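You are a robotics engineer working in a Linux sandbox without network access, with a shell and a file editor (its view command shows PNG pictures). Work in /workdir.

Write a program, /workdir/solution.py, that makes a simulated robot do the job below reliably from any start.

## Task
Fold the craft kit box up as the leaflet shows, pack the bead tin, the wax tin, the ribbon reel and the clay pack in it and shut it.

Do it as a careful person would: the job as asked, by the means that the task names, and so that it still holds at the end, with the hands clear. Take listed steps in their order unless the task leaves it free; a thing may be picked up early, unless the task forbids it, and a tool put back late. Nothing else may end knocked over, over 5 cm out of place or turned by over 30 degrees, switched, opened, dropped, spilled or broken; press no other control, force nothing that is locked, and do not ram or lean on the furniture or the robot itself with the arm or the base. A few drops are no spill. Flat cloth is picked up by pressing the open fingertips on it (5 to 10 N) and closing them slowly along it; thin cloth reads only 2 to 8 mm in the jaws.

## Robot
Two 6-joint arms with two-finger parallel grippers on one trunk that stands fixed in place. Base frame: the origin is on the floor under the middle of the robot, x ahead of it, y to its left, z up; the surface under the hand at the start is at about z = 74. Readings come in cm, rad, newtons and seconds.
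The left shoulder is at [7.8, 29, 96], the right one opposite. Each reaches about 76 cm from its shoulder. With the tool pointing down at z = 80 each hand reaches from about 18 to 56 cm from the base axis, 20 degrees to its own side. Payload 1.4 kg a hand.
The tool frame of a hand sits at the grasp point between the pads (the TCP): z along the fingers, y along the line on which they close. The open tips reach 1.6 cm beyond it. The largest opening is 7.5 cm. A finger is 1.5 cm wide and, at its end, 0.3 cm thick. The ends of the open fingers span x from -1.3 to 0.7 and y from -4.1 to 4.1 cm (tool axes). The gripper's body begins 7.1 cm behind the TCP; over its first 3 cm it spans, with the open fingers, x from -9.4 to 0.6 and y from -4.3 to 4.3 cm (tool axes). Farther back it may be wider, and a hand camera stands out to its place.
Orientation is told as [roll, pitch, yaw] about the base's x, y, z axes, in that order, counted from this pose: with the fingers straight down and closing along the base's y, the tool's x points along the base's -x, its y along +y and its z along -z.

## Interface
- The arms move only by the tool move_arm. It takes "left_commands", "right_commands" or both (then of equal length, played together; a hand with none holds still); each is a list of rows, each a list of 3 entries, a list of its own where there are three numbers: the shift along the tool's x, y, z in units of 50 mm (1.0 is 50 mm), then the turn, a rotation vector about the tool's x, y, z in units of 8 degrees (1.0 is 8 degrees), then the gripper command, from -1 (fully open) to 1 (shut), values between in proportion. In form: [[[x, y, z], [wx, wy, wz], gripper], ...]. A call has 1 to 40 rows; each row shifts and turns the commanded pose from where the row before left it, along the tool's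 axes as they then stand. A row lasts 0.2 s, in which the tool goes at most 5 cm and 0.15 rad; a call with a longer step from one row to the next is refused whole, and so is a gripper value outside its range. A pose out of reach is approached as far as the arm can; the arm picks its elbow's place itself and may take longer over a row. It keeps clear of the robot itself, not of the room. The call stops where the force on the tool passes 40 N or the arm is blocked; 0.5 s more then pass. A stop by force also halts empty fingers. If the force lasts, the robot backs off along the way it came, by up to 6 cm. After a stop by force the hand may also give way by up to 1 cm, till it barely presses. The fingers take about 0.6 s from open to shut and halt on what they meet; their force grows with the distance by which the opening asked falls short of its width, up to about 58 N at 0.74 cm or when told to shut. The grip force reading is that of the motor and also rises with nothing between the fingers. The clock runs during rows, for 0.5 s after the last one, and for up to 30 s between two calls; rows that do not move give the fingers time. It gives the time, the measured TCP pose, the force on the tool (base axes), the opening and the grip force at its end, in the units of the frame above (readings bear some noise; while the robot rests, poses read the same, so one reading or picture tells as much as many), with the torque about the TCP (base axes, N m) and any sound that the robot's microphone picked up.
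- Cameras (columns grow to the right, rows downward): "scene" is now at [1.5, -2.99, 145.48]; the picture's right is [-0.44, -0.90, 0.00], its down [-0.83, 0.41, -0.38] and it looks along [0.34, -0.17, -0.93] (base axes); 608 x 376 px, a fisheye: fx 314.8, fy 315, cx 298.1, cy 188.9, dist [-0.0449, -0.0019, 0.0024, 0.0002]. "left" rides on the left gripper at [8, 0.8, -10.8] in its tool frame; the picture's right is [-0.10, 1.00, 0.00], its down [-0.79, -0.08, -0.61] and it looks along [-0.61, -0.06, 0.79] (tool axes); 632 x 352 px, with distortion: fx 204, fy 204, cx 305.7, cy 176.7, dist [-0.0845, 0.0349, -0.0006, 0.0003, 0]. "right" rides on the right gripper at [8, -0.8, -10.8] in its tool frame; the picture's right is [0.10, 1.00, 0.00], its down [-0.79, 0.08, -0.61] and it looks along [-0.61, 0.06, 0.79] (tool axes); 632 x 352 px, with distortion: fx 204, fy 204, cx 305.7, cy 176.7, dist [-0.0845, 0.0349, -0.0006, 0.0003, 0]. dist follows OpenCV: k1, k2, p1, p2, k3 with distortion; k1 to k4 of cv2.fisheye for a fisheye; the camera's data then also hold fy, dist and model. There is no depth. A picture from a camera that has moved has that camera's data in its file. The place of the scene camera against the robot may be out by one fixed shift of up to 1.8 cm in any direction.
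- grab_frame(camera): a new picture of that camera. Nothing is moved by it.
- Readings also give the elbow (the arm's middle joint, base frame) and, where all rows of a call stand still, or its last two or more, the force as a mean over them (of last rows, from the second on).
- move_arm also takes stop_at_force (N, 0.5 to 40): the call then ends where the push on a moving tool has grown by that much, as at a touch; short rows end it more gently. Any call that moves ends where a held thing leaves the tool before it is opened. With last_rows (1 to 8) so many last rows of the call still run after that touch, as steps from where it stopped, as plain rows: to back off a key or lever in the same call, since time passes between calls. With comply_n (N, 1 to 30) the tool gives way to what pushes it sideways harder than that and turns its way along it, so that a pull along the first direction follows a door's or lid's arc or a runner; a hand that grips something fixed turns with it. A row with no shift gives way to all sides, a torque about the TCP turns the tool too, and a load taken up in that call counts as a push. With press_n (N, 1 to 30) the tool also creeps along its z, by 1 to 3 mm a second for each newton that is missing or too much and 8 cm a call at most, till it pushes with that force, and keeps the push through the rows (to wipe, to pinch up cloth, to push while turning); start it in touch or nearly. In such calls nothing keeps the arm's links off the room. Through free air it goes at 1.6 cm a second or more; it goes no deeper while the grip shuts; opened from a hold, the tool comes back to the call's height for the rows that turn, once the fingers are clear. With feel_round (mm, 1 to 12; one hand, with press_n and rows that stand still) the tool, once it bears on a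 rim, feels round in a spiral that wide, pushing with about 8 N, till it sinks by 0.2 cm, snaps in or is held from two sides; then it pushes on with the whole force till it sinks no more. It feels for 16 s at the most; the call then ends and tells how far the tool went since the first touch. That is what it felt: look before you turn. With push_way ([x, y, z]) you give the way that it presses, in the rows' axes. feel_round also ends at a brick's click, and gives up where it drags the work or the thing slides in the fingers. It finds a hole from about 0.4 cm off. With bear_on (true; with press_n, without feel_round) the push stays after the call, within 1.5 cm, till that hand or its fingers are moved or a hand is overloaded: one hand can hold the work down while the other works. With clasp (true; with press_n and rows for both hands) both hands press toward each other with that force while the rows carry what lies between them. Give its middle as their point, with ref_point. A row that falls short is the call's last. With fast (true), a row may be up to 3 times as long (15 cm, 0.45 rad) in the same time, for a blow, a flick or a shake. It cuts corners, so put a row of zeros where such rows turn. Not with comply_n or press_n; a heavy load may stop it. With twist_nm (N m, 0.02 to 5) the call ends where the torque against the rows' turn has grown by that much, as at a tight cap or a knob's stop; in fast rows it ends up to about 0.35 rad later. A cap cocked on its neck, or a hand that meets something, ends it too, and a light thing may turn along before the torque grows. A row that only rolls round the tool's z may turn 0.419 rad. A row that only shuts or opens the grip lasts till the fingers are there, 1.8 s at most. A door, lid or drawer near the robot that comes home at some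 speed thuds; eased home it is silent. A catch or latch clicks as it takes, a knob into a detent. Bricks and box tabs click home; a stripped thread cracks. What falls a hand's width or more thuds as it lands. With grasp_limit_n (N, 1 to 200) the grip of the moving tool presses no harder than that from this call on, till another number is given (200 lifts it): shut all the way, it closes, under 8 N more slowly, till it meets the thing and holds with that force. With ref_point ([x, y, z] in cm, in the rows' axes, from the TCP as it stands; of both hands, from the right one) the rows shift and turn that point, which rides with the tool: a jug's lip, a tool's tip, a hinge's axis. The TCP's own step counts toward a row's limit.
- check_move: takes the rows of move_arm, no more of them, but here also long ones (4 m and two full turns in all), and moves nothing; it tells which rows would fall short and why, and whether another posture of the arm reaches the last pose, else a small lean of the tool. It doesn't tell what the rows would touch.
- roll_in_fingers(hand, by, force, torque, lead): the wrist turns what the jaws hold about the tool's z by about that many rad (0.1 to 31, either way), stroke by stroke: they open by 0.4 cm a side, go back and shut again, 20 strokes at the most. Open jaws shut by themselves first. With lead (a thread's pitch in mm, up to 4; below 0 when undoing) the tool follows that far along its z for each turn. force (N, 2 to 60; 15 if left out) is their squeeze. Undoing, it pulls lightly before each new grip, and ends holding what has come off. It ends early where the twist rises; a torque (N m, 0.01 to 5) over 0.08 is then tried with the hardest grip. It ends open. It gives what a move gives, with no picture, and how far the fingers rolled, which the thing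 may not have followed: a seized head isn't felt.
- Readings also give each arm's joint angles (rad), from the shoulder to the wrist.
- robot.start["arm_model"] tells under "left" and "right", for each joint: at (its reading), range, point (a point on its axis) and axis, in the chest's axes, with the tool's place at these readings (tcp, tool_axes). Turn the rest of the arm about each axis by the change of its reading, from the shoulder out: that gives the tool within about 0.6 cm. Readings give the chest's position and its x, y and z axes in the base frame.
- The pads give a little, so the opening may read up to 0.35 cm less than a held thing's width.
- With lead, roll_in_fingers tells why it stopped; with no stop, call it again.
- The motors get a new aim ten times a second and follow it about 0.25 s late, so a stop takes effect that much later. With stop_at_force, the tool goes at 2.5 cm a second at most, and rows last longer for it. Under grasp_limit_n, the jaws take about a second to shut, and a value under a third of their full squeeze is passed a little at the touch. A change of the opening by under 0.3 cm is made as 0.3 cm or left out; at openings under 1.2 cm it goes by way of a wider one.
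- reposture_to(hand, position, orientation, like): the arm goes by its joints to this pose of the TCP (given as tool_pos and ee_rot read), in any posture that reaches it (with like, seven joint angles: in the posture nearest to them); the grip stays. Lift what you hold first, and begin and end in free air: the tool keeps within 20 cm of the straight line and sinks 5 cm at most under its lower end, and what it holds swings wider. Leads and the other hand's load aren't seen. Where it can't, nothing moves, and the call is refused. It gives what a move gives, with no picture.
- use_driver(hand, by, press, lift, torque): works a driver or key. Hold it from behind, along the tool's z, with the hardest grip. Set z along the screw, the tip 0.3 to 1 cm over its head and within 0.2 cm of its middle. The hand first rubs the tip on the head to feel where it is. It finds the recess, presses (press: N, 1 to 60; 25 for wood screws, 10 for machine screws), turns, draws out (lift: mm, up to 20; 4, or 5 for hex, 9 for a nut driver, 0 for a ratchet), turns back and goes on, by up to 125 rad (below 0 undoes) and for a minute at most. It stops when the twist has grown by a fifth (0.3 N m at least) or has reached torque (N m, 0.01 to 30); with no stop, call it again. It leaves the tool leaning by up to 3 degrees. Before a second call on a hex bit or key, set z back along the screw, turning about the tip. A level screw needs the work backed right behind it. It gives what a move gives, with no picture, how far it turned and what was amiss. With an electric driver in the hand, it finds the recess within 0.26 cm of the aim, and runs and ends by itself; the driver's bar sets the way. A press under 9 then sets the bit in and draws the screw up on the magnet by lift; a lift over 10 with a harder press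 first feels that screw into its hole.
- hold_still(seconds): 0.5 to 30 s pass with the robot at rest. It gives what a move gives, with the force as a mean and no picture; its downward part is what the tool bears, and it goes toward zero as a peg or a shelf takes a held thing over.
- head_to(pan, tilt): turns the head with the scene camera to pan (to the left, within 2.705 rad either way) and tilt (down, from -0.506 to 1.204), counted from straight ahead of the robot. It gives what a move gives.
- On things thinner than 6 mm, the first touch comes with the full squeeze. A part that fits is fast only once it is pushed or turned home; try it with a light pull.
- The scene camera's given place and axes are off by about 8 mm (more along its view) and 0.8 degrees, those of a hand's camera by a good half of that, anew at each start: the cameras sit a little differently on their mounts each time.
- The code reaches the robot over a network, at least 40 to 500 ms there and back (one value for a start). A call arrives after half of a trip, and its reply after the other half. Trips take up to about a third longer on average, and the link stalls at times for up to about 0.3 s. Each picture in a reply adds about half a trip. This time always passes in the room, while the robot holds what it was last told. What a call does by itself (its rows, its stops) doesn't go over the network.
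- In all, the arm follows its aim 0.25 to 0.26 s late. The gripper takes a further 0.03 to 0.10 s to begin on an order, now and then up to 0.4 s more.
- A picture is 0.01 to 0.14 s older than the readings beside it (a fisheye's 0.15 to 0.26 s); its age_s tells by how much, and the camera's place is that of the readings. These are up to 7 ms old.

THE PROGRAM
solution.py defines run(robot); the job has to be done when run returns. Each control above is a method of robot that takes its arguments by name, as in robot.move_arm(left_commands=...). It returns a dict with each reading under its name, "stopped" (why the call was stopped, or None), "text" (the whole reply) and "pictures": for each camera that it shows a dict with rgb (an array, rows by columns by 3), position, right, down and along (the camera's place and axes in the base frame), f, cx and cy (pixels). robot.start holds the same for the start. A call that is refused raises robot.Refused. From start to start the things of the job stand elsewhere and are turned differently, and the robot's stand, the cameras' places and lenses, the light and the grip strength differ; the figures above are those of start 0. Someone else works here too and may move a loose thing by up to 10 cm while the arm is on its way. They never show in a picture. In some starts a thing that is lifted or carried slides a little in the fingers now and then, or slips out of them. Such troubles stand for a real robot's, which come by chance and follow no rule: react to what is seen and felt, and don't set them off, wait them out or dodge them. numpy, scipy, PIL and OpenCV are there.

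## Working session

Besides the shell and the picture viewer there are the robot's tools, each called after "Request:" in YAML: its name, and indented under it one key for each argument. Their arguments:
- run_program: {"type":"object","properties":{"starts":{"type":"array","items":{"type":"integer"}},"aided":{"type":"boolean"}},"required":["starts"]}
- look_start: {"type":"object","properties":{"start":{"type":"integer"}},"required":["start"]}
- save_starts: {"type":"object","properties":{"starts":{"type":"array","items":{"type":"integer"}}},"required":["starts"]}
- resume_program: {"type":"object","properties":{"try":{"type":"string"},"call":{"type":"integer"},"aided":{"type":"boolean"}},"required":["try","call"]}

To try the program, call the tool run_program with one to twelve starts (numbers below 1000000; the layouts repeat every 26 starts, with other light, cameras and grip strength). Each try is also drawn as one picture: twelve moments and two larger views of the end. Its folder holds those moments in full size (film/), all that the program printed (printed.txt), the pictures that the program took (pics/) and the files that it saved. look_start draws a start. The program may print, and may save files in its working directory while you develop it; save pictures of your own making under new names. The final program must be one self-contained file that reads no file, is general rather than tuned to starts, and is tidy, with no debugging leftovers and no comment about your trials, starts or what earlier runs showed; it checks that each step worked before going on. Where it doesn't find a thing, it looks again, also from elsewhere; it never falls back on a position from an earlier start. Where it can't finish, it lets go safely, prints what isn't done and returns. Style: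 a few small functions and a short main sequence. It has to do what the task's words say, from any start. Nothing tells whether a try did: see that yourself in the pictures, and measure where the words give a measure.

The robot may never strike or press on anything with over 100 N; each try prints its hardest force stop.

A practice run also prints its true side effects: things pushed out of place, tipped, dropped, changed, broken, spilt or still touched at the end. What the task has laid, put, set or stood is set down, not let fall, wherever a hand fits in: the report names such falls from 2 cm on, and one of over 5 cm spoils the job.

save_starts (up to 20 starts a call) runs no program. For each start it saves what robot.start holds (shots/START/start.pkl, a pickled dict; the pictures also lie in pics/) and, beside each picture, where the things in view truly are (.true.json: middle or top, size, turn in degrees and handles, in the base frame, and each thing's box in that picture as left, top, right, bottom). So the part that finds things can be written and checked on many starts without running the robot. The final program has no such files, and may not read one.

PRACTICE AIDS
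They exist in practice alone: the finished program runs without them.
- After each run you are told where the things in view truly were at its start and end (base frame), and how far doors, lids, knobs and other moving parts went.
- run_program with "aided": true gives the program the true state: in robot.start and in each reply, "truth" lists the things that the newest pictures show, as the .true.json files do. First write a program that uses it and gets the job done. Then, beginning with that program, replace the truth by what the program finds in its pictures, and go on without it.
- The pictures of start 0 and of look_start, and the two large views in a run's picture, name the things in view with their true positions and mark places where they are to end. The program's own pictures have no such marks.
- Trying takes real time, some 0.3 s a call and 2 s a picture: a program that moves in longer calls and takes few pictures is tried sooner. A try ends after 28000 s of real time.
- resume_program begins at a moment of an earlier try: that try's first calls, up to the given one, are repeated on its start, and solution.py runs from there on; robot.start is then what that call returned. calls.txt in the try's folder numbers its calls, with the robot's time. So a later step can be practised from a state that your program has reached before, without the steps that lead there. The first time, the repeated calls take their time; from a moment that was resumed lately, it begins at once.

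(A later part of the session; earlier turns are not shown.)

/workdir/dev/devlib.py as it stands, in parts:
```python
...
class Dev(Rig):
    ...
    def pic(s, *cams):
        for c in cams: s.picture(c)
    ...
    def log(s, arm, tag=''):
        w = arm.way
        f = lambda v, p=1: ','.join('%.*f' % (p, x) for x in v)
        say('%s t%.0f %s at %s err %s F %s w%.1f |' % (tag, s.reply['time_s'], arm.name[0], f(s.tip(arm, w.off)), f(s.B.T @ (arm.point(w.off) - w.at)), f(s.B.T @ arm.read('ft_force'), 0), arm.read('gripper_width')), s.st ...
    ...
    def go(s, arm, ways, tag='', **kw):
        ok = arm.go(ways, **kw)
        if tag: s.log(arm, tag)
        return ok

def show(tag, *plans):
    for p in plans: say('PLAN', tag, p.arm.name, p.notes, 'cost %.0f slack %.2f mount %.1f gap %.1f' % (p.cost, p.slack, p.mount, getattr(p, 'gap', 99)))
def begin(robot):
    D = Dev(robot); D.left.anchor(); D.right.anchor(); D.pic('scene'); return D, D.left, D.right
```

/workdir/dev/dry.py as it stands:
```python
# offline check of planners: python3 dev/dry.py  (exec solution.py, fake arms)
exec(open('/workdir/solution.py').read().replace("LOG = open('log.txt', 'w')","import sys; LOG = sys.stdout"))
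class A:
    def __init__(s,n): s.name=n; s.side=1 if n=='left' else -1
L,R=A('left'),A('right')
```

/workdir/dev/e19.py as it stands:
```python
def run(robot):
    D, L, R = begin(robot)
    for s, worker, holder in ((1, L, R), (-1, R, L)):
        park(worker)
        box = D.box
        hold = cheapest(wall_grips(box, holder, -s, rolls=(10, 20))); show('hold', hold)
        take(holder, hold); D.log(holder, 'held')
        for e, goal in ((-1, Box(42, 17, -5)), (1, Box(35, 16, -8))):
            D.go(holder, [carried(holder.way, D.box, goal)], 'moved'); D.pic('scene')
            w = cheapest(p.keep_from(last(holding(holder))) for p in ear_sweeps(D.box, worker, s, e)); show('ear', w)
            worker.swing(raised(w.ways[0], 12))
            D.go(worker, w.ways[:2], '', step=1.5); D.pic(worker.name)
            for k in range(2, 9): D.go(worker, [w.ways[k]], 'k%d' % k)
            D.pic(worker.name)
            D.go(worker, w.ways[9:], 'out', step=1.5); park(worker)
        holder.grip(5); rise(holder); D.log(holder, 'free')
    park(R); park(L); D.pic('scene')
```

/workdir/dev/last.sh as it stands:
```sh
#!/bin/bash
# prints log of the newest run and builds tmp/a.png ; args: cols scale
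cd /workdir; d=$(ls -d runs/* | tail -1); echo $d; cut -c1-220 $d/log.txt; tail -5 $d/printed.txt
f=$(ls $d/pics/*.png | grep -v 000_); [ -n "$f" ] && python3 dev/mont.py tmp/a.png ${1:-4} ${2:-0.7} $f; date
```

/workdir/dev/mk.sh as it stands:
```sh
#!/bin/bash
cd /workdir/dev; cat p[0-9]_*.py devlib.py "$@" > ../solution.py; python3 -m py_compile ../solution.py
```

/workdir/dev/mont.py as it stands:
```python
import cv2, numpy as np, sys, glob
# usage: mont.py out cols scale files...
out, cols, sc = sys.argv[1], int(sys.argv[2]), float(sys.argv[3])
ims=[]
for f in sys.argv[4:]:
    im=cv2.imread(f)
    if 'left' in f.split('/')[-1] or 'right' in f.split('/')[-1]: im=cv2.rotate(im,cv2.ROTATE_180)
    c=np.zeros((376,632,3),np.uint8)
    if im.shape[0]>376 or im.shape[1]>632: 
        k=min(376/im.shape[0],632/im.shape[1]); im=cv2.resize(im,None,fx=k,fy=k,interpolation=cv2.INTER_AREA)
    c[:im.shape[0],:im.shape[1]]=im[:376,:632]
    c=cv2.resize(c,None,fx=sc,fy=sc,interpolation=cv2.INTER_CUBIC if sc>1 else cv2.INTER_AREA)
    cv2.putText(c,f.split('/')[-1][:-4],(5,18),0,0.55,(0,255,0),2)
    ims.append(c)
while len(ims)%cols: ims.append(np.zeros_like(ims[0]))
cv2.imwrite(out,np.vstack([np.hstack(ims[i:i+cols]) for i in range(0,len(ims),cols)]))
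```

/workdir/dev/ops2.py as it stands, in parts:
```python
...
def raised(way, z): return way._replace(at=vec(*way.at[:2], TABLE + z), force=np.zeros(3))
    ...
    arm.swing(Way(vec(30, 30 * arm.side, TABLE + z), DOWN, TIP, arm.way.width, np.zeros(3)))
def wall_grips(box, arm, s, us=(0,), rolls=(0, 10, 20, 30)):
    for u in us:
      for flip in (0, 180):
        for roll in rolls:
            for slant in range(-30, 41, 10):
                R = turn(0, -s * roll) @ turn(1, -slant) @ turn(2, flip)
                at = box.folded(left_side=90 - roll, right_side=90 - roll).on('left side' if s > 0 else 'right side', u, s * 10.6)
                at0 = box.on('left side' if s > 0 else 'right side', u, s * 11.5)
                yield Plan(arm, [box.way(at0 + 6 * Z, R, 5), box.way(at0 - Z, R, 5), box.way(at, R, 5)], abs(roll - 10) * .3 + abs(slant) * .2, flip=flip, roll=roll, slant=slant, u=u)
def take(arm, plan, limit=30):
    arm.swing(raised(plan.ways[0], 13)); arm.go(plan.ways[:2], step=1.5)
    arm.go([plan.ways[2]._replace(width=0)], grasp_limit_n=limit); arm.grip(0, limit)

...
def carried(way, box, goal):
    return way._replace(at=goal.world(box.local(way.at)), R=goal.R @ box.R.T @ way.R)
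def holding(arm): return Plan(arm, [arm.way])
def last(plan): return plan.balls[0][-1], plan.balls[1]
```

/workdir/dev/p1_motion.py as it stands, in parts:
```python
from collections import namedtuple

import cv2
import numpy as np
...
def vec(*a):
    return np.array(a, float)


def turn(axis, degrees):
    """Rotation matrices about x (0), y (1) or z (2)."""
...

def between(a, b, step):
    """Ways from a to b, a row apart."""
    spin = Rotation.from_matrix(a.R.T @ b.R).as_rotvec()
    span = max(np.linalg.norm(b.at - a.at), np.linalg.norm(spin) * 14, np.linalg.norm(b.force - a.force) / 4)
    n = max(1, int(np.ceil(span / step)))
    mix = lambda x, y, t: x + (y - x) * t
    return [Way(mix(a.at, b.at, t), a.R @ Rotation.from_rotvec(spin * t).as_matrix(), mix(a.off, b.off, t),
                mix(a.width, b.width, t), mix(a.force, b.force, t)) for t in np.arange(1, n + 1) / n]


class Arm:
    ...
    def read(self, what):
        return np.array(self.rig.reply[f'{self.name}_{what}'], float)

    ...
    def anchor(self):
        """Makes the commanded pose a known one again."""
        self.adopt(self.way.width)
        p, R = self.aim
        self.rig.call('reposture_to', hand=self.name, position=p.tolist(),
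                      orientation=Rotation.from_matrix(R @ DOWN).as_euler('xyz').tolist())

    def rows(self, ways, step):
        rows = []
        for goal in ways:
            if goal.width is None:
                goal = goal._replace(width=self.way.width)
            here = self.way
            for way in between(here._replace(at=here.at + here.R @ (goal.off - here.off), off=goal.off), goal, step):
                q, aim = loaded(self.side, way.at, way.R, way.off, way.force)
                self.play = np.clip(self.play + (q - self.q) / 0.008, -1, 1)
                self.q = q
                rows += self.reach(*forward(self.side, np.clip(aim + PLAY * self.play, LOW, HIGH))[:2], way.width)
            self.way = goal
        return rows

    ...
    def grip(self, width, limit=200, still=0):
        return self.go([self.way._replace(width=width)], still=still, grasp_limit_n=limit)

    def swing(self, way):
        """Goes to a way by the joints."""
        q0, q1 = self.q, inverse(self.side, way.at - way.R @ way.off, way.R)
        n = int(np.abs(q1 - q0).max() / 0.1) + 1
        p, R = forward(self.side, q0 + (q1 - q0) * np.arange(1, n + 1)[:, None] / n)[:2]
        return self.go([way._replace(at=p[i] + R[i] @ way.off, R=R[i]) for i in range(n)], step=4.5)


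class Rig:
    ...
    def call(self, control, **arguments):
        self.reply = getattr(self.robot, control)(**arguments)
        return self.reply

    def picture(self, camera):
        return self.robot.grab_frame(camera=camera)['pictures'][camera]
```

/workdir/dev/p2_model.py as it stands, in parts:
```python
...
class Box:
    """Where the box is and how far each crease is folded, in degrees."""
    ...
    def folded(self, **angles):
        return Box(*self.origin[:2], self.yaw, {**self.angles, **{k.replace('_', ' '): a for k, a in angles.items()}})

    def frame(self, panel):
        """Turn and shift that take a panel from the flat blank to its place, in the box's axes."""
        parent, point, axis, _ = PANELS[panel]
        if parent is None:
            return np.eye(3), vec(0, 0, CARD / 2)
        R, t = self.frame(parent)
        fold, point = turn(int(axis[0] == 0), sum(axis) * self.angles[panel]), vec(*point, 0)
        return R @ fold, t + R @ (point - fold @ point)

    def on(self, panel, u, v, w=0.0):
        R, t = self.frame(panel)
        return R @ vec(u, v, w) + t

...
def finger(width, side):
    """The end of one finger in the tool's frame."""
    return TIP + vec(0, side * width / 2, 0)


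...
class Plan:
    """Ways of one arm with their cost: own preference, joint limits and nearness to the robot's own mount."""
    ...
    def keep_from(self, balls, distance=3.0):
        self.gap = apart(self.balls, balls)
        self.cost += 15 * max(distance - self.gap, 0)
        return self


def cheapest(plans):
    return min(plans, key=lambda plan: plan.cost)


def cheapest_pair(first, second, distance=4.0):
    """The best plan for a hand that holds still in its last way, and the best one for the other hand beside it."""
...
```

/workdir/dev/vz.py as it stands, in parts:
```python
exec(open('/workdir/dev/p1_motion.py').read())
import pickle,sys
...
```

```bash
cd /workdir; dev/last.sh 4 0.6
```

```text
runs/022_start0
PLAN hold right {'flip': 0, 'roll': 10, 'slant': 0, 'u': 0} cost 0 slack 0.42 mount 7.1 gap 99.0
held t282 r at -0.1,-8.5,2.2 err -0.1,0.4,0.2 F -1,-2,-0 w0.4 | box 37.9 20.4 74.2 y-10 t0 LS76 RS80
moved t284 r at 0.1,-8.5,2.3 err 0.1,-0.0,0.2 F -2,-2,1 w0.2 | box 42.0 16.6 74.2 y-5 t0 LS76 RS81
PLAN ear left {'pitch': 10, 'yaw': 90, 'lean': (15, 15), 'bad': array([-0.1, -0. , -0.1, -0.3,  0.8,  1.7,  2.3])} cost 34 slack 0.28 mount 4.4 gap 2.6
k2 t292 l at -11.7,9.5,1.2 err -0.3,-0.0,-0.1 F 1,1,-0 w0.0 | box 41.9 16.5 74.2 y-5 t0 LS76 RS81 lfe5
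k3 t293 l at -11.5,8.1,1.7 err -0.7,-0.2,-0.1 F -0,2,-1 w0.0 | box 41.5 16.1 74.2 y-4 t1 LS76 RS82 lfe24
k4 t294 l at -11.0,6.5,1.9 err -1.0,-0.2,-0.3 F 1,1,-0 w0.0 | box 41.6 16.1 74.2 y-4 t1 LS76 RS82 lfe43
k5 t295 l at -9.5,5.4,2.2 err -0.9,-0.2,-0.2 F 1,-1,-2 w0.0 | box 41.7 16.1 74.2 y-4 t1 LS76 RS82 lfe65
k6 t297 l at -7.8,5.0,2.2 err -0.5,-0.1,-0.3 F -2,1,1 w0.0 | box 42.0 16.1 74.2 y-5 t0 LS74 RS82 lfe90
k7 t298 l at -7.3,5.2,2.0 err -0.8,-0.1,-0.5 F -2,1,1 w0.0 | box 42.6 16.0 74.2 y-6 t0 LS72 RS81 lfe100
k8 t299 l at -6.3,5.8,2.1 err -0.7,-0.1,-0.4 F -2,0,0 w0.0 | box 42.8 16.1 74.2 y-7 t0 LS70 RS81 lfe126
out t302 l at -9.1,5.2,8.4 err 0.6,0.1,0.5 F 1,-0,-2 w0.0 | box 42.6 16.1 74.2 y-6 t0 LS69 RS81 lfe64
moved t308 r at -0.2,-8.4,2.3 err 0.4,0.2,0.2 F 2,0,1 w0.2 | box 35.1 16.5 74.2 y-8 t0 LS69 RS80 lfe64
PLAN ear left {'pitch': 20, 'yaw': 0, 'lean': (30, 30), 'bad': array([-0.7,  0. ,  0.4,  0.4,  0.2,  0.5,  0.4])} cost 19 slack 0.27 mount 11.3 gap 3.7
k2 t315 l at 11.1,9.4,1.0 err -0.4,-0.1,-0.3 F 1,1,-1 w0.0 | box 35.1 16.5 74.2 y-8 t0 LS69 RS81 lfe64
k3 t316 l at 12.2,8.2,1.9 err 0.8,0.5,0.1 F -1,-0,0 w0.0 | box 35.1 16.5 74.2 y-8 t0 LS74 RS81 lfe64 lbe15
k4 t318 l at 11.3,6.5,2.3 err 0.7,0.5,0.0 F -1,1,0 w0.0 | box 35.0 16.5 74.2 y-8 t1 LS76 RS81 lfe64 lbe40
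k5 t320 l at 9.7,5.1,2.6 err 0.6,0.1,0.1 F -2,1,0 w0.0 | box 35.0 16.5 74.2 y-8 t0 LS76 RS81 lfe64 lbe69
k6 t321 l at 7.8,4.3,2.0 err 0.2,-0.3,-0.5 F 2,0,-1 w0.0 | box 34.8 16.5 74.2 y-7 t0 LS76 RS81 lfe64 lbe98
k7 t322 l at 6.0,4.6,2.1 err -0.1,-0.3,-0.4 F 2,-1,-0 w0.0 | box 34.8 16.5 74.2 y-7 t0 LS75 RS80 lfe64 lbe123
k8 t324 l at 5.8,5.0,2.1 err 0.9,-0.7,-0.4 F 2,-1,-1 w0.0 | box 34.8 16.5 74.2 y-7 t0 LS74 RS80 lfe64 lbe128
out t327 l at 10.9,4.8,7.2 err 1.6,-0.1,-0.8 F 1,-1,-0 w0.0 | box 34.8 16.5 74.1 y-7 t0 LS74 RS80 lfe64 lbe68
free t333 r at -0.1,-8.2,11.9 err 0.1,0.2,-0.1 F 0,-0,-1 w5.0 | box 34.7 16.5 74.2 y-7 t0 LS74 RS80 lfe64 lbe68
PLAN hold left {'flip': 0, 'roll': 10, 'slant': 0, 'u': 0} cost 0 slack 0.68 mount 7.4 gap 99.0
held t344 l at 0.2,8.9,1.7 err 0.2,-0.9,-0.3 F 1,0,2 w0.2 | box 35.8 15.6 74.2 y0 t0 LS75 RS80 lfe64 lbe67
moved t346 l at 0.1,9.2,1.6 err 0.4,-1.0,-0.4 F -2,0,0 w0.2 | box 42.0 16.7 74.2 y-6 t0 LS74 RS80 lfe64 lbe67
PLAN ear right {'pitch': 20, 'yaw': 60, 'lean': (15, 15), 'bad': array([ 1.2,  0.3, -0.8, -0.3,  0.1,  0.4,  0.5])} cost 40 slack 0.80 mount 2.2 gap 9.5
k2 t357 r at -11.6,-9.5,1.3 err -0.0,0.0,-0.0 F -0,-2,1 w0.0 | box 42.0 16.7 74.2 y-6 t0 LS74 RS80 lfe64 rfe3 lbe67
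k3 t358 r at -11.7,-8.1,1.5 err -0.4,-0.3,-0.3 F -1,-2,2 w0.0 | box 41.9 16.8 74.2 y-6 t0 LS74 RS85 lfe64 rfe14 lbe67
k4 t359 r at -10.9,-6.5,1.8 err -0.5,-0.3,-0.4 F -0,-2,0 w0.0 | box 41.9 16.8 74.2 y-6 t0 LS74 RS86 lfe64 rfe34 lbe67
k5 t360 r at -9.7,-5.5,2.0 err -0.7,-0.3,-0.5 F -0,-2,0 w0.0 | box 42.1 16.9 74.2 y-6 t0 LS74 RS82 lfe64 rfe62 lbe67
k6 t361 r at -7.7,-4.4,2.6 err -0.5,0.5,0.1 F -2,-1,1 w0.0 | box 42.1 17.0 74.2 y-6 t0 LS74 RS78 lfe64 rfe100 lbe67
k7 t362 r at -5.9,-4.7,2.9 err -0.1,0.6,0.4 F -1,-2,2 w0.0 | box 42.1 17.0 74.2 y-6 t0 LS74 RS76 lfe64 rfe126 lbe67
k8 t364 r at -4.4,-5.4,3.1 err 0.2,0.6,0.6 F -1,-2,-0 w0.0 | box 42.1 17.0 74.2 y-6 t0 LS74 RS74 lfe64 rfe146 lbe67
out t366 r at -9.1,-4.9,7.9 err 0.0,0.3,-0.1 F 0,0,-0 w0.0 | box 42.1 16.9 74.2 y-6 t0 LS74 RS74 lfe64 rfe81 lbe67
moved t374 l at 0.3,9.0,1.9 err 0.5,-0.8,-0.2 F 2,0,-1 w0.2 | box 35.1 16.1 74.2 y-7 t0 LS73 RS74 lfe64 rfe81 lbe67
PLAN ear right {'pitch': 20, 'yaw': -60, 'lean': (15, 15), 'bad': array([-0.6, -0.1,  0.3,  0.5,  1.1,  1.6,  1.8])} cost 26 slack 0.31 mount 9.5 gap 8.1
k2 t382 r at 11.5,-9.4,1.6 err 0.0,0.1,0.3 F -1,-1,1 w0.0 | box 35.1 16.1 74.2 y-7 t0 LS74 RS74 lfe64 rfe81 lbe67
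k3 t384 r at 12.3,-7.8,1.9 err 0.9,-0.2,0.1 F -1,-2,0 w0.0 | box 35.1 16.1 74.2 y-7 t0 LS74 RS74 lfe64 rfe81 lbe67 rbe14
k4 t385 r at 11.4,-6.0,2.4 err 0.8,0.0,0.2 F -0,-2,1 w0.0 | box 35.1 16.2 74.4 y-8 t1 LS75 RS76 lfe64 rfe81 lbe67 rbe39
k5 t386 r at 9.9,-4.5,2.8 err 0.7,0.4,0.4 F -1,-1,0 w0.0 | box 35.0 16.2 74.2 y-8 t1 LS74 RS75 lfe64 rfe81 lbe67 rbe66
k6 t387 r at 8.0,-4.0,2.9 err 0.5,0.6,0.4 F -2,-2,1 w0.0 | box 34.9 16.2 74.2 y-8 t0 LS74 RS75 lfe64 rfe81 lbe67 rbe92
k7 t388 r at 6.5,-4.6,2.8 err 0.5,0.3,0.3 F -1,-2,0 w0.0 | box 34.9 16.2 74.2 y-8 t0 LS74 RS74 lfe64 rfe81 lbe67 rbe112
k8 t389 r at 4.7,-5.7,1.7 err -0.1,0.1,-0.8 F 1,3,0 w0.0 | box 34.9 16.2 74.2 y-8 t0 LS74 RS72 lfe64 rfe81 lbe67 rbe145
out t392 r at 9.4,-5.1,7.3 err 0.1,-0.2,-0.7 F 1,-0,-2 w0.0 | box 34.9 16.2 74.2 y-8 t0 LS74 RS72 lfe64 rfe81 lbe67 rbe76
free t400 l at 2.5,8.7,11.8 err 2.1,-0.2,-0.2 F 0,-0,0 w5.0 | box 34.9 16.2 74.2 y-8 t0 LS74 RS72 lfe64 rfe81 lbe67 rbe75
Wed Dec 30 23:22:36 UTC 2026
```

```bash
cd /workdir
python3 - <<'E'
p='/workdir/dev/p2_model.py'; s=open(p).read()
s=s.replace("""    def frame(self, panel):""","""    def tilted(self, degrees, u):
        \"\"\"The box tipped about a line across its base; the front rises with the angle.\"\"\"
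        box = self.folded()
        box.R = self.R @ turn(1, degrees)
        box.origin = self.origin + (self.R - box.R) @ vec(u, 0, 0)
        return box

    def frame(self, panel):""")
s=s.replace("""        return Box(*self.origin[:2], self.yaw, {**self.angles, **{k.replace('_', ' '): a for k, a in angles.items()}})""","""        box = copy(self)
        box.angles = {**self.angles, **{k.replace('_', ' '): a for k, a in angles.items()}}
        return box""")
open(p,'w').write(s)
p='/workdir/dev/p1_motion.py'; s=open(p).read()
s=s.replace("from collections import namedtuple\n","from collections import namedtuple\nfrom copy import copy\n")
s=s.replace("""    def picture(self, camera):""","""    def together(self, moves, step=1.0, **options):
        \"\"\"Plays lists of ways of the two arms side by side, way for way.\"\"\"
        rows = {arm: [] for arm in moves}
        for ways in zip(*moves.values()):
            n = max(len(between(arm.here(way), way, step)) for arm, way in zip(moves, ways))
            for arm, way in zip(moves, ways):
                rows[arm] += arm.rows([way], step, n)
            for part in rows.values():
                part += [[[0, 0, 0], [0, 0, 0], part[-1][2]]] * (max(map(len, rows.values())) - len(part))
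        for i in range(0, len(rows[self.left]), 40):
            if self.call('move_arm', left_commands=rows[self.left][i:i + 40], right_commands=rows[self.right][i:i + 40], **options)['stopped']:
                self.left.anchor(), self.right.anchor()
                return False
        return True

    def picture(self, camera):""")
s=s.replace("def between(a, b, step):","def between(a, b, step, n=1):").replace("n = max(1, int(np.ceil(span / step)))","n = max(n, int(np.ceil(span / step)))")
s=s.replace("mix(a.width, b.width, t), mix(a.force","a.width if b.width is None else mix(a.width, b.width, t), mix(a.force")
s=s.replace("""    def rows(self, ways, step):
        rows = []
        for goal in ways:
            if goal.width is None:
                goal = goal._replace(width=self.way.width)
            here = self.way
            for way in between(here._replace(at=here.at + here.R @ (goal.off - here.off), off=goal.off), goal, step):
""","""    def here(self, goal):
        \"\"\"The present way, told for the same point of the tool as the goal.\"\"\"
        return self.way._replace(at=self.way.at + self.way.R @ (goal.off - self.way.off), off=goal.off)

    def rows(self, ways, step, n=1):
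        rows = []
        for goal in ways:
            for way in between(self.here(goal), goal, step, n):
""").replace("            self.way = goal\n","            self.way = way\n")
open(p,'w').write(s)
E
cat > dev/ops3.py <<'E'
def roll_overs(box, arm, tilt=14):
    up = box.tilted(tilt, 7.65)
    for flip in (1, -1):
      for v in (0, -3, 3):
        for slant in range(-30, 41, 10):
          for lean in (30, 20):
            O = lambda l: turn(1, -l) @ turn(0, slant) @ turn(2, 90 * flip)
            chain = lambda b, a, f: b.folded(front=a, top=f / 2, inner=f / 2)
            face = vec(-.6, -flip * .75, -.4)
            ways = [up.way(vec(-20.5, v, 6), O(lean + tilt), 0, off=face), up.way(vec(-20.5, v, .3), O(lean + tilt), 0, off=face)]
            boxes = [up, up]
            for t, a, f, r in ((1, 0, 0, 17.3), (1, 10, 7, 16.8), (1, 22, 15, 16.8), (.5, 36, 24, 17), (0, 50, 34, 17.3)):
                b = box.tilted(tilt * t, 7.65); boxes.append(b)
                ways.append(b.way(chain(b, a, f).on('inner', -r, v), O(lean + tilt * t), 0, off=face))
            for a, f, l, w in ((65, 45, lean, 0), (80, 58, lean, 3), (94, 72, lean, 4.8), (94, 92, lean * .8, 4.6), (93, 117, lean / 2, 4), (92, 140, 5, 3.4), (91, 163, 0, 2.2), (90, 176, 0, 1.4)):
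                boxes.append(box)
                ways.append(box.way(chain(box, a, f).on('inner', -16.2, v, -.15), O(l), w, off=finger(w, -flip)))
            plan = Plan(arm, ways, abs(v) + (30 - lean) * .5 + abs(slant - 15 * flip) * .2, flip=flip, v=v, slant=slant, lean=lean)
            plan.boxes = boxes
            yield plan
E
cat > tmp/t.py <<'E'
exec(open('/workdir/dev/dry.py').read())
for pose in ((42,16,-5),(46,16,0),(44,14,10),(48,16,0),(42,14,25)):
  box=Box(*pose,{'left side':74,'right side':72}); print(pose)
  for s,w,h in((1,R,L),(-1,L,R)):
    show('x',*cheapest_pair(wall_grips(box,h,s,us=(0,2,4),rolls=(0,10)),roll_overs(box,w)))
E
dev/mk.sh ops2.py ops3.py e19.py; python3 tmp/t.py
```

```text
(42, 16, -5)
PLAN x left {'flip': 0, 'roll': 10, 'slant': 0, 'u': 2} cost 0 slack 0.50 mount 16.2 gap 99.0
PLAN x right {'flip': 1, 'v': 0, 'slant': 30, 'lean': 30} cost 69 slack 0.93 mount -1.9 gap 5.1
PLAN x right {'flip': 0, 'roll': 10, 'slant': 0, 'u': 2} cost 2 slack 0.19 mount 14.1 gap 99.0
PLAN x left {'flip': -1, 'v': 3, 'slant': 0, 'lean': 20} cost 83 slack 0.18 mount -1.9 gap 3.7
(46, 16, 0)
PLAN x left {'flip': 0, 'roll': 10, 'slant': 0, 'u': 2} cost 0 slack 0.43 mount 19.1 gap 99.0
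PLAN x right {'flip': 1, 'v': 0, 'slant': 20, 'lean': 20} cost 28 slack 0.22 mount 1.0 gap 4.0
PLAN x right {'flip': 0, 'roll': 10, 'slant': 20, 'u': 4} cost 4 slack 0.41 mount 17.0 gap 99.0
PLAN x left {'flip': -1, 'v': 3, 'slant': -10, 'lean': 20} cost 27 slack 0.23 mount 1.3 gap 4.6
(44, 14, 10)
PLAN x left {'flip': 0, 'roll': 10, 'slant': 0, 'u': 0} cost 0 slack 0.64 mount 13.1 gap 99.0
PLAN x right {'flip': 1, 'v': -3, 'slant': 40, 'lean': 20} cost 55 slack 0.68 mount -0.3 gap 7.6
PLAN x right {'flip': 0, 'roll': 10, 'slant': 20, 'u': 4} cost 4 slack 0.52 mount 17.1 gap 99.0
PLAN x left {'flip': -1, 'v': 0, 'slant': -30, 'lean': 20} cost 53 slack 0.19 mount -0.3 gap 4.9
(48, 16, 0)
PLAN x left {'flip': 0, 'roll': 10, 'slant': 0, 'u': 2} cost 0 slack 0.35 mount 21.1 gap 99.0
PLAN x right {'flip': 1, 'v': 0, 'slant': 30, 'lean': 20} cost 8 slack 0.57 mount 2.9 gap 5.1
PLAN x right {'flip': 0, 'roll': 10, 'slant': 20, 'u': 2} cost 4 slack 0.41 mount 17.0 gap 99.0
PLAN x left {'flip': -1, 'v': 3, 'slant': -20, 'lean': 20} cost 9 slack 0.20 mount 3.0 gap 4.8
(42, 14, 25)
PLAN x left {'flip': 0, 'roll': 10, 'slant': 0, 'u': 0} cost 0 slack 0.80 mount 8.7 gap 99.0
PLAN x right {'flip': -1, 'v': -3, 'slant': 40, 'lean': 30} cost 23 slack 0.17 mount 2.6 gap 9.1
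PLAN x right {'flip': 0, 'roll': 10, 'slant': 20, 'u': 4} cost 4 slack 0.25 mount 18.7 gap 99.0
PLAN x left {'flip': -1, 'v': 3, 'slant': -10, 'lean': 20} cost 68 slack 0.63 mount -1.4 gap 4.6
```

```bash
cd /workdir; tail -1 runs/022_start0/calls.txt; cat > dev/e20.py <<'E'
def run(robot):
    D, L, R = begin(robot)
    box, goal = D.box, Box(48, 16, 0, D.box.angles)
    hold, w = cheapest_pair(wall_grips(goal, L, 1, us=(2,), rolls=(0,)), roll_overs(goal, R)); show('front', hold, w)
    hold.ways = [carried(x, goal, box) for x in hold.ways]
    take(L, hold); D.log(L, 'held')
    D.go(L, [carried(L.way, D.box, goal)], 'moved'); D.pic('scene')
    box = D.box; grip = L.way
    w = cheapest(p.keep_from(last(holding(L))) for p in roll_overs(box, R)); show('front', w)
    hs = [carried(grip, box, b) for b in w.boxes]
    D.go(L, hs[:1], 'tilt'); D.pic('scene')
    R.swing(raised(w.ways[0], 16)); D.go(R, w.ways[:2], 'down'); D.pic('right')
    for k in range(2, len(w.ways)):
        D.together({L: [hs[k]], R: [w.ways[k]]}, grasp_limit_n=25); D.log(R, 'k%d' % k)
        if k in (4, 7, 9, 11, 13): D.pic('right')
    R.grip(0, 25); D.log(R, 'squeezed'); D.pic('right', 'left')
    R.grip(3); D.log(R, 'open'); D.pic('right')
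E
dev/mk.sh ops2.py ops3.py e20.py
```

```text
201 402.4 s grab_frame
```

Request:
resume_program:
  try: "runs/022_start0"
  call: 201
  aided: true

```text
start 0: the program ran to its end; ended at 449 s after 37 calls; force stops 0; side effects: kit box left side is still touched; picture: runs/023_start0/film.png
truly, at the start (base frame, cm): craft kit box middle [37.7, 16.8, 74.1], turned -98.0 degrees; bead tin middle [58.1, -12.1, 75.3], turned 171.0 degrees; craft kit box inside top [37.9, 16.8, 74.3], turned -98.0 degrees; wax tin middle [48.6, -10.6, 75.3], turned 171.0 degrees; ribbon reel middle [56.5, -21.6, 75.3], turned 171.0 degrees; clay pack middle [47.0, -20.1, 75.3], turned 171.0 degrees; craft kit box front wall middle [27.7, 18.3, 74.1], turned to -0.0 degrees (shut 90.0, open 0.0); craft kit box wall top middle [25.0, 18.6, 74.1], turned to -0.0 degrees (shut 90.0, open 0.0); craft kit box right front ear middle [26.0, 7.3, 74.1], turned to -0.0 degrees (shut 90.0, open 0.0); craft kit box inner wall middle [22.3, 19.0, 74.1], turned to -0.0 degrees (shut 90.0, open 0.0); craft kit box right side middle [36.2, 5.9, 74.1], turned to 0.0 degrees (shut 90.0, open 0.0); supplies tray middle [52.6, -16.1, 74.5], turned 171.0 degrees; craft kit box left front ear middle [29.1, 29.2, 74.1], turned to -0.0 degrees (shut 90.0, open 0.0); craft kit box left side middle [39.3, 27.8, 74.1], turned to 0.0 degrees (shut 90.0, open 0.0); craft kit box back wall middle [47.7, 15.4, 74.1], turned to -0.0 degrees (shut 90.0, open 0.0); craft kit box right back ear middle [46.1, 4.5, 74.1], turned to 0.0 degrees (shut 90.0, open 0.0)
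truly, at the end (base frame, cm): craft kit box middle [48.3, 16.1, 74.5], turned -90.0 degrees; bead tin middle [58.1, -12.1, 75.3], turned 171.0 degrees; craft kit box inside top [48.5, 16.1, 74.6], turned -90.0 degrees; ribbon reel middle [56.5, -21.6, 75.3], turned 171.0 degrees; craft kit box left side middle [48.2, 24.8, 76.9], turned to 90.1 degrees (shut 90.0, open 0.0); craft kit box right front ear middle [40.3, 9.5, 77.3], turned to 80.7 degrees (shut 90.0, open 0.0); craft kit box front wall middle [38.2, 16.2, 74.1], turned to 2.3 degrees (shut 90.0, open 0.0); craft kit box left back ear middle [56.6, 22.2, 77.2], turned to 67.2 degrees (shut 90.0, open 0.0); craft kit box wall top middle [35.5, 16.2, 74.2], turned to 0.9 degrees (shut 90.0, open 0.0); craft kit box right side middle [48.2, 6.7, 76.8], turned to 71.7 degrees (shut 90.0, open 0.0); craft kit box inner wall middle [32.8, 16.2, 74.2], turned to 0.6 degrees (shut 90.0, open 0.0); craft kit box left front ear middle [39.6, 22.2, 76.5], turned to 64.0 degrees (shut 90.0, open 0.0); craft kit box back wall middle [58.4, 16.1, 74.8], turned to -1.4 degrees (shut 90.0, open 0.0); craft kit box right back ear middle [56.1, 9.2, 77.9], turned to 75.1 degrees (shut 90.0, open 0.0); craft kit box left lid wing middle [68.3, 26.1, 74.9], turned to 0.1 degrees (shut 90.0, open 0.0); craft kit box lid middle [67.9, 16.0, 74.9], turned to -0.4 degrees (shut 90.0, open 0.0)
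truly, parts that move: craft kit box front wall turns from 90 (shut) to 0 (open) degrees: -0 at the start, -0 to 3 on the way, 2.3 at the end; craft kit box wall top turns from 90 (shut) to 0 (open) degrees: -0 at the start, -0.1 to 0.9 on the way, 0.9 at the end; craft kit box right front ear turns from 90 (shut) to 0 (open) degrees: -0 at the start, -0.1 to 147.9 on the way, 80.7 at the end; craft kit box inner wall turns from 90 (shut) to 0 (open) degrees: -0 at the start, -0 to 0.6 on the way, 0.6 at the end; craft kit box right side turns from 90 (shut) to 0 (open) degrees: 0 at the start, 0 to 85.5 on the way, 71.7 at the end; craft kit box left front ear turns from 90 (shut) to 0 (open) degrees: -0 at the start, -0.9 to 125.5 on the way, 64 at the end; craft kit box left side turns from 90 (shut) to 0 (open) degrees: 0 at the start, 0 to 90.5 on the way, 90.1 at the end; craft kit box back wall turns from 90 (shut) to 0 (open) degrees: -0 at the start, -1.4 to 1.3 on the way, -1.4 at the end
```

```bash
cd /workdir; dev/last.sh 4 0.6
```

```text
runs/023_start0
PLAN front left {'flip': 0, 'roll': 0, 'slant': 0, 'u': 2} cost 3 slack 0.32 mount 21.1 gap 99.0
PLAN front right {'flip': 1, 'v': -3, 'slant': 20, 'lean': 20} cost 9 slack 0.40 mount 3.0 gap 4.3
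held t412 l at 1.6,8.4,1.7 err -0.5,0.1,-0.4 F -0,0,-0 w0.2 | box 35.4 16.4 74.2 y-4 t0 lfe64 LS90 lbe67 rfe80 rbe75 RS72
moved t415 l at 1.6,8.6,2.3 err -0.1,0.0,0.2 F -3,1,-0 w0.2 | box 48.3 15.7 74.5 y-1 t2 lfe64 LS89 lbe67 rfe80 rbe75 RS72
PLAN front right {'flip': 1, 'v': -3, 'slant': 20, 'lean': 30} cost 8 slack 0.41 mount 2.2 gap 4.8
tilt t417 l at 3.6,8.4,3.2 err 3.1,-0.4,-0.3 F 3,0,10 w0.2 | box 50.2 15.4 74.1 y-1 t0 lfe64 LS89 lbe67 rfe80 rbe75 RS72
down t425 r at -22.0,-2.8,6.7 err -0.2,-0.2,-0.4 F 0,0,1 w0.0 | box 50.5 15.3 74.1 y-1 t0 lfe64 LS88 lbe67 rfe80 rbe75 RS72
k2 t427 r at -19.5,-2.5,6.2 err 0.1,0.1,0.0 F -0,-1,1 w0.0 | box 51.4 15.2 74.1 y-1 t0 lfe64 LS88 lbe67 rfe80 rbe75 RS72
k3 t428 r at -18.4,-2.6,7.6 err -0.0,-0.0,-0.4 F -0,-0,-0 w0.0 | box 51.4 15.2 74.1 y-1 t0 lfe64 LS88 lbe67 rfe80 rbe75 RS72
k4 t430 r at -17.1,-2.6,9.7 err 0.1,-0.1,-0.3 F -1,-1,-2 w0.0 | box 51.6 15.2 74.1 y-1 t0 lfe64 LS88 lbe67 rfe80 rbe75 RS72
k5 t431 r at -14.6,-3.2,9.4 err 0.1,-0.2,-0.0 F -1,-2,-0 w0.0 | box 50.1 15.7 75.2 y-1 t5 lfe64 LS84 lbe67 rfe80 rbe75 RS72
k6 t432 r at -12.3,-3.4,8.5 err 0.2,-0.1,-0.1 F -0,-3,0 w0.0 | box 49.3 16.0 74.9 y-1 t5 lfe64 LS89 lbe67 F3 rfe80 rbe75 RS72
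k7 t434 r at -8.9,-3.3,7.8 err 0.1,-0.1,-0.3 F -1,-1,0 w0.0 | box 48.4 16.1 74.5 y0 t3 lfe64 LS90 lbe67 F3 rfe80 rbe75 RS72
k8 t436 r at -6.2,-3.4,7.6 err 0.0,-0.1,-0.0 F -2,-2,0 w3.0 | box 48.4 16.1 74.5 y0 t3 lfe64 LS90 lbe67 F3 rfe80 rbe75 RS72
k9 t437 r at -4.2,-3.4,6.4 err -0.1,-0.0,0.0 F -2,-2,1 w4.8 | box 48.4 16.1 74.5 y0 t3 lfe64 LS90 lbe67 F3 rfe83 rbe75 RS72
k10 t439 r at -3.8,-3.4,5.3 err 0.0,-0.1,0.1 F -2,-3,-0 w4.5 | box 48.4 16.1 74.5 y0 t3 lfe64 LS90 lbe67 F3 rfe87 rbe75 RS72
k11 t440 r at -4.0,-3.4,4.2 err 0.2,-0.0,0.3 F -2,-1,1 w4.0 | box 48.4 16.1 74.5 y0 t3 lfe64 LS90 lbe67 F3 rfe87 rbe75 RS72
k12 t442 r at -4.6,-3.3,3.2 err 0.3,-0.0,0.3 F -2,-2,1 w3.5 | box 48.4 16.1 74.5 y0 t3 lfe64 LS90 lbe67 F3 rfe86 rbe75 RS72
k13 t443 r at -5.8,-3.4,2.3 err 0.3,-0.1,0.2 F -2,-2,0 w2.2 | box 48.4 16.1 74.5 y0 t3 lfe64 LS90 lbe67 F3 rfe87 rbe75 RS72
k14 t445 r at -7.1,-3.9,1.1 err -0.3,-0.6,-0.8 F 2,2,0 w1.4 | box 48.4 16.1 74.5 y0 t3 lfe64 LS90 lbe67 F3 rfe83 rbe75 RS72
squeezed t447 r at -6.7,-3.7,1.2 err -0.2,-0.4,-0.7 F 0,0,0 w0.2 | box 48.2 16.1 74.5 y0 t2 lfe64 LS90 lbe67 F2 rfe92 rbe75 RS72
open t449 r at -6.9,-3.7,1.2 err -0.2,-0.4,-0.7 F 0,0,0 w3.0 | box 48.3 16.1 74.5 y0 t2 lfe64 LS90 lbe67 F2 rfe81 rbe75 RS72
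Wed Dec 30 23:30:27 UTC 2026
```

View /workdir/tmp/a.png

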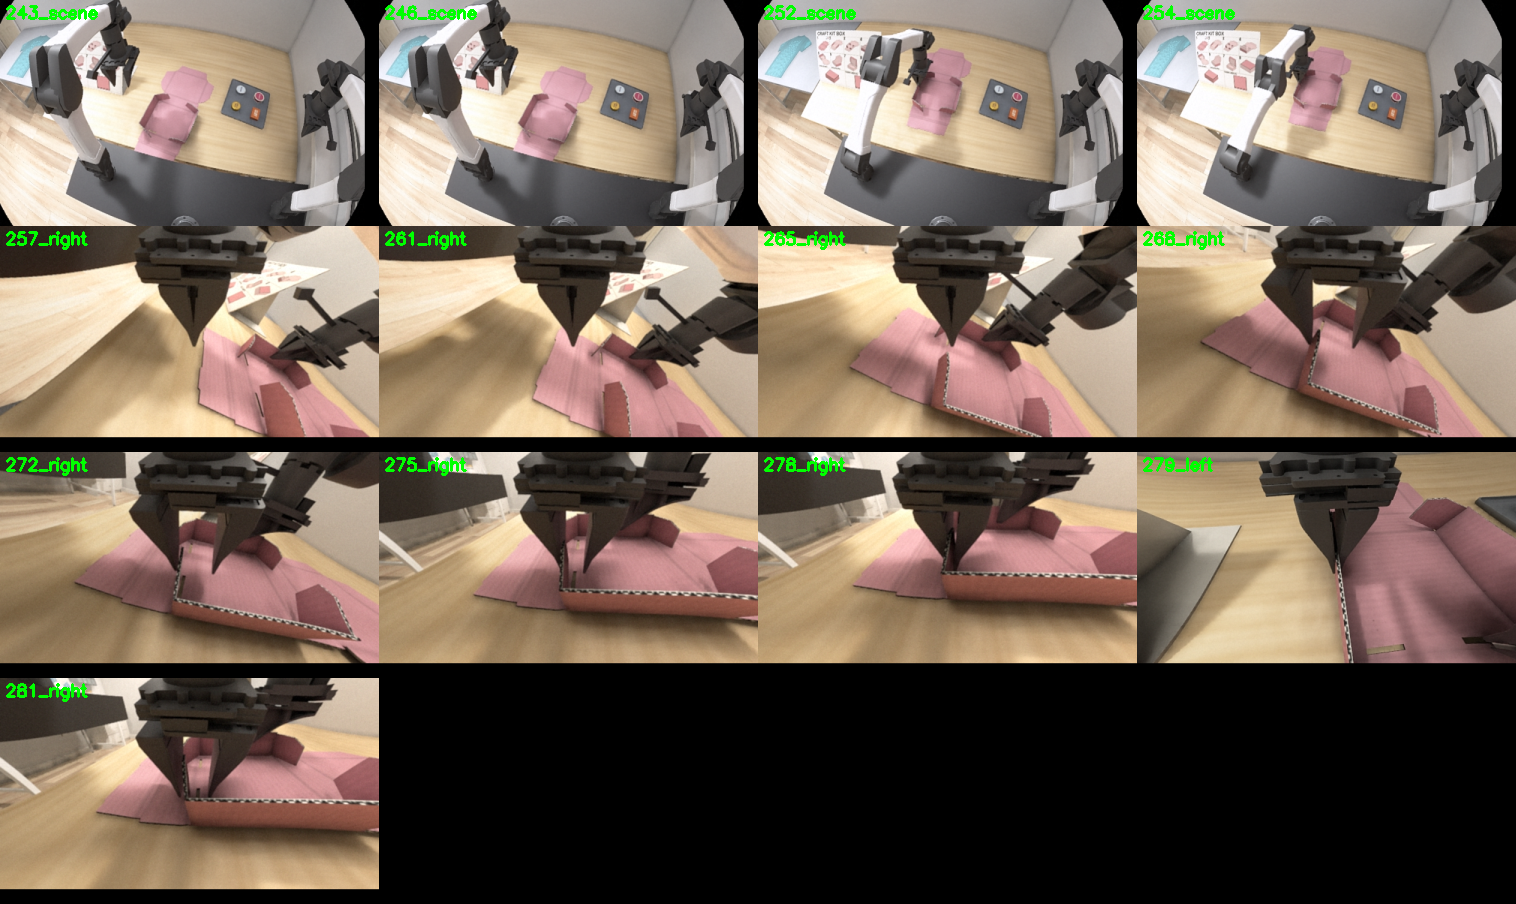

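```bash
cd /workdir; python3 - <<'E'
p='/workdir/dev/ops2.py'; s=open(p).read()
s=s.replace("def wall_grips(box, arm, s, us=(0,), rolls=(0, 10, 20, 30)):","def wall_grips(box, arm, s, us=(0,), rolls=(0, 10, 20, 30), then=()):")
s=s.replace("box.way(at, R, 5)], abs","box.way(at, R, 5)] + [b.way(at, R, 5) for b in then], abs")
open(p,'w').write(s)
p='/workdir/dev/e20.py'; s=open(p).read()
s=s.replace("wall_grips(goal, L, 1, us=(2,), rolls=(0,))","wall_grips(box, L, 1, us=(2, 3), rolls=(0,), then=[goal.tilted(14, 7.65), goal])").replace("    hold.ways = [carried(x, goal, box) for x in hold.ways]\n","")
s=s.replace("if k in (4, 7, 9, 11, 13)","if k in (3, 5, 7, 9, 11, 13)")
open(p,'w').write(s)
E
dev/mk.sh ops2.py ops3.py e20.py
```

```text
(no output)
```

Request:
resume_program:
  try: "runs/022_start0"
  call: 201
  aided: true

```text
start 0: the program ran to its end; ended at 448 s after 38 calls; force stops 0; side effects: kit box inner is still touched; kit box left side is still touched; picture: runs/024_start0/film.png
truly, at the start (base frame, cm): craft kit box middle [37.7, 16.8, 74.1], turned -98.0 degrees; bead tin middle [58.1, -12.1, 75.3], turned 171.0 degrees; craft kit box inside top [37.9, 16.8, 74.3], turned -98.0 degrees; wax tin middle [48.6, -10.6, 75.3], turned 171.0 degrees; ribbon reel middle [56.5, -21.6, 75.3], turned 171.0 degrees; clay pack middle [47.0, -20.1, 75.3], turned 171.0 degrees; craft kit box front wall middle [27.7, 18.3, 74.1], turned to -0.0 degrees (shut 90.0, open 0.0); craft kit box wall top middle [25.0, 18.6, 74.1], turned to -0.0 degrees (shut 90.0, open 0.0); craft kit box right front ear middle [26.0, 7.3, 74.1], turned to -0.0 degrees (shut 90.0, open 0.0); craft kit box inner wall middle [22.3, 19.0, 74.1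], turned to -0.0 degrees (shut 90.0, open 0.0); craft kit box right side middle [36.2, 5.9, 74.1], turned to 0.0 degrees (shut 90.0, open 0.0); supplies tray middle [52.6, -16.1, 74.5], turned 171.0 degrees; craft kit box left front ear middle [29.1, 29.2, 74.1], turned to -0.0 degrees (shut 90.0, open 0.0); craft kit box left side middle [39.3, 27.8, 74.1], turned to 0.0 degrees (shut 90.0, open 0.0); craft kit box back wall middle [47.7, 15.4, 74.1], turned to -0.0 degrees (shut 90.0, open 0.0); craft kit box right back ear middle [46.1, 4.5, 74.1], turned to 0.0 degrees (shut 90.0, open 0.0)
truly, at the end (base frame, cm): craft kit box middle [51.1, 16.4, 74.6], turned -85.0 degrees; bead tin middle [58.1, -12.1, 75.3], turned 171.0 degrees; craft kit box inside top [51.3, 16.4, 74.7], turned -85.0 degrees; craft kit box left side middle [50.4, 25.0, 77.4], turned to 87.6 degrees (shut 90.0, open 0.0); craft kit box inner wall middle [41.6, 15.5, 75.5], turned to 6.2 degrees (shut 90.0, open 0.0); craft kit box wall top middle [39.1, 15.3, 74.7], turned to 155.9 degrees (shut 90.0, open 0.0); craft kit box front wall middle [41.1, 15.5, 74.5], turned to 0.6 degrees (shut 90.0, open 0.0); craft kit box right front ear middle [44.8, 9.0, 77.4], turned to 97.3 degrees (shut 90.0, open 0.0); craft kit box left back ear middle [58.9, 23.2, 77.4], turned to 67.3 degrees (shut 90.0, open 0.0); craft kit box left front ear middle [43.7, 21.5, 77.3], turned to 98.3 degrees (shut 90.0, open 0.0); craft kit box right side middle [52.0, 6.9, 76.5], turned to 71.8 degrees (shut 90.0, open 0.0); craft kit box back wall middle [61.2, 17.3, 74.7], turned to -0.5 degrees (shut 90.0, open 0.0); craft kit box right back ear middle [59.7, 10.1, 77.5], turned to 75.1 degrees (shut 90.0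, open 0.0); craft kit box left lid wing middle [70.1, 28.1, 75.1], turned to 0.1 degrees (shut 90.0, open 0.0); craft kit box lid middle [70.7, 18.1, 74.6], turned to -0.3 degrees (shut 90.0, open 0.0); craft kit box right lid wing middle [71.9, 8.2, 74.2], turned to 0.7 degrees (shut 90.0, open 0.0)
truly, parts that move: craft kit box front wall turns from 90 (shut) to 0 (open) degrees: -0 at the start, -0 to 17 on the way, 0.6 at the end; craft kit box wall top turns from 90 (shut) to 0 (open) degrees: -0 at the start, -0 to 155.9 on the way, 155.9 at the end; craft kit box right front ear turns from 90 (shut) to 0 (open) degrees: -0 at the start, -0 to 97.4 on the way, 97.3 at the end; craft kit box inner wall turns from 90 (shut) to 0 (open) degrees: -0 at the start, -0 to 13.8 on the way, 6.2 at the end; craft kit box right side turns from 90 (shut) to 0 (open) degrees: 0 at the start, 0 to 71.8 on the way, 71.8 at the end; craft kit box left front ear turns from 90 (shut) to 0 (open) degrees: -0 at the start, -0 to 98.3 on the way, 98.3 at the end; craft kit box left side turns from 90 (shut) to 0 (open) degrees: 0 at the start, 0 to 89.3 on the way, 87.6 at the end; craft kit box back wall turns from 90 (shut) to 0 (open) degrees: -0 at the start, -1.4 to 5.9 on the way, -0.5 at the end
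```

```bash
cd /workdir; dev/last.sh 4 0.6
```

```text
runs/024_start0
PLAN front left {'flip': 0, 'roll': 0, 'slant': 10, 'u': 2} cost 5 slack 0.30 mount 7.2 gap 99.0
PLAN front right {'flip': 1, 'v': -3, 'slant': 20, 'lean': 20} cost 9 slack 0.40 mount 3.0 gap 4.3
held t412 l at 1.7,8.5,1.6 err -0.3,0.1,-0.5 F 0,0,-0 w0.5 | box 35.2 16.3 74.2 y-6 t0 lfe64 LS85 lbe67 rfe81 rbe75 RS72
moved t415 l at 1.5,8.7,2.2 err 0.0,-0.1,0.1 F -1,0,0 w0.2 | box 48.5 15.7 74.5 y0 t2 lfe64 LS88 lbe67 rfe80 rbe75 RS72
PLAN front right {'flip': 1, 'v': -3, 'slant': 20, 'lean': 30} cost 7 slack 0.40 mount 2.3 gap 4.2
tilt t417 l at 1.7,8.6,3.7 err 0.6,-0.2,0.2 F -3,-0,-0 w0.2 | box 49.6 15.6 76.6 y0 t11 lfe64 LS88 lbe67 rfe80 B6 rbe75 RS72
down t424 r at -21.0,-2.9,6.6 err -0.2,-0.4,-0.5 F -0,-0,0 w0.0 | box 49.5 15.6 76.7 y1 t12 lfe64 LS88 lbe67 rfe80 B6 rbe75 RS72
k2 t426 r at -17.7,-2.7,6.0 err -0.0,-0.1,-0.1 F -1,-2,1 w0.0 | box 49.5 15.6 76.7 y1 t12 lfe64 LS88 lbe67 rfe80 B6 rbe75 RS72
k3 t428 r at -17.4,-2.7,7.1 err -0.7,-0.1,-0.9 F -1,1,-2 w0.0 | box 49.7 15.6 76.8 y1 t12 lfe64 LS89 lbe67 F4 rfe80 B5 rbe75 RS72
k4 t429 r at -16.7,-2.7,8.6 err -1.2,-0.3,-1.4 F -2,0,-2 w0.0 | box 50.0 15.6 76.8 y2 t11 lfe64 LS89 lbe67 F7 T8 rfe80 I7 B5 rbe75 RS72
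k5 t431 r at -15.7,-2.9,7.9 err -1.4,-0.6,-1.5 F -3,-2,-2 w0.0 | box 49.6 15.7 75.4 y3 t6 lfe65 LS86 lbe67 F14 T19 rfe80 I13 B3 rbe75 RS72
k6 t432 r at -14.2,-3.0,7.0 err -1.5,-0.6,-1.6 F -3,-2,-2 w0.0 | box 49.4 15.9 74.4 y4 t2 lfe65 LS86 lbe67 F14 T43 rfe80 I14 rbe75 RS72
k7 t434 r at -13.5,-2.6,5.9 err -2.3,-0.6,-2.2 F -4,-2,-2 w0.0 | box 50.5 15.7 74.8 y5 t2 lfe66 LS86 lbe67 F15 T47 rfe80 I13 rbe75 RS72
k8 t435 r at -13.0,-2.7,5.4 err -3.0,-0.6,-2.3 F -6,-2,-1 w3.0 | box 52.0 16.0 74.6 y7 t3 lfe66 LS85 lbe67 F17 T57 rfe80 I10 rbe75 RS72
k9 t436 r at -10.5,-2.7,4.9 err -2.3,-0.1,-1.4 F -6,-2,-0 w4.8 | box 52.3 16.2 74.7 y7 t3 lfe67 LS86 lbe67 F14 T108 rfe80 I10 rbe75 RS72
k10 t438 r at -9.7,-2.5,5.0 err -1.5,0.3,-0.2 F -5,-1,2 w4.8 | box 52.5 16.5 74.7 y7 t3 lfe80 LS88 lbe67 F15 T116 rfe84 I9 rbe75 RS72
k11 t439 r at -9.4,-2.4,4.2 err -0.9,0.4,0.3 F -3,-1,1 w4.0 | box 52.4 16.5 74.7 y7 t3 lfe87 LS88 lbe67 F8 T129 rfe87 I9 rbe75 RS72
k12 t441 r at -9.1,-2.3,3.7 err -0.3,0.5,0.8 F -3,-3,2 w3.5 | box 52.0 16.5 74.7 y7 t3 lfe89 LS87 lbe67 F5 T138 rfe90 I9 rbe75 RS72
k13 t442 r at -9.2,-2.3,3.4 err 0.2,0.6,1.2 F -3,-2,2 w2.3 | box 51.6 16.5 74.6 y6 t3 lfe89 LS87 lbe67 F2 T142 rfe89 I8 rbe75 RS72
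k14 t444 r at -9.3,-2.3,2.7 err 0.3,0.7,0.7 F 2,1,3 w1.5 | box 51.1 16.5 74.6 y5 t3 lfe96 LS87 lbe67 T153 rfe96 I7 rbe75 RS72
squeezed t446 r at -8.9,-2.2,2.6 err 0.4,0.7,0.7 F 2,1,2 w0.0 | box 50.8 16.4 74.6 y5 t3 lfe94 LS87 lbe67 T151 rfe94 I6 rbe75 RS72
open t448 r at -10.3,-2.3,2.4 err -0.6,0.6,0.5 F -0,1,1 w3.0 | box 51.2 16.4 74.6 y5 t2 lfe98 LS88 lbe67 T156 rfe97 I6 rbe75 RS72
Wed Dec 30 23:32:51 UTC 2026
```

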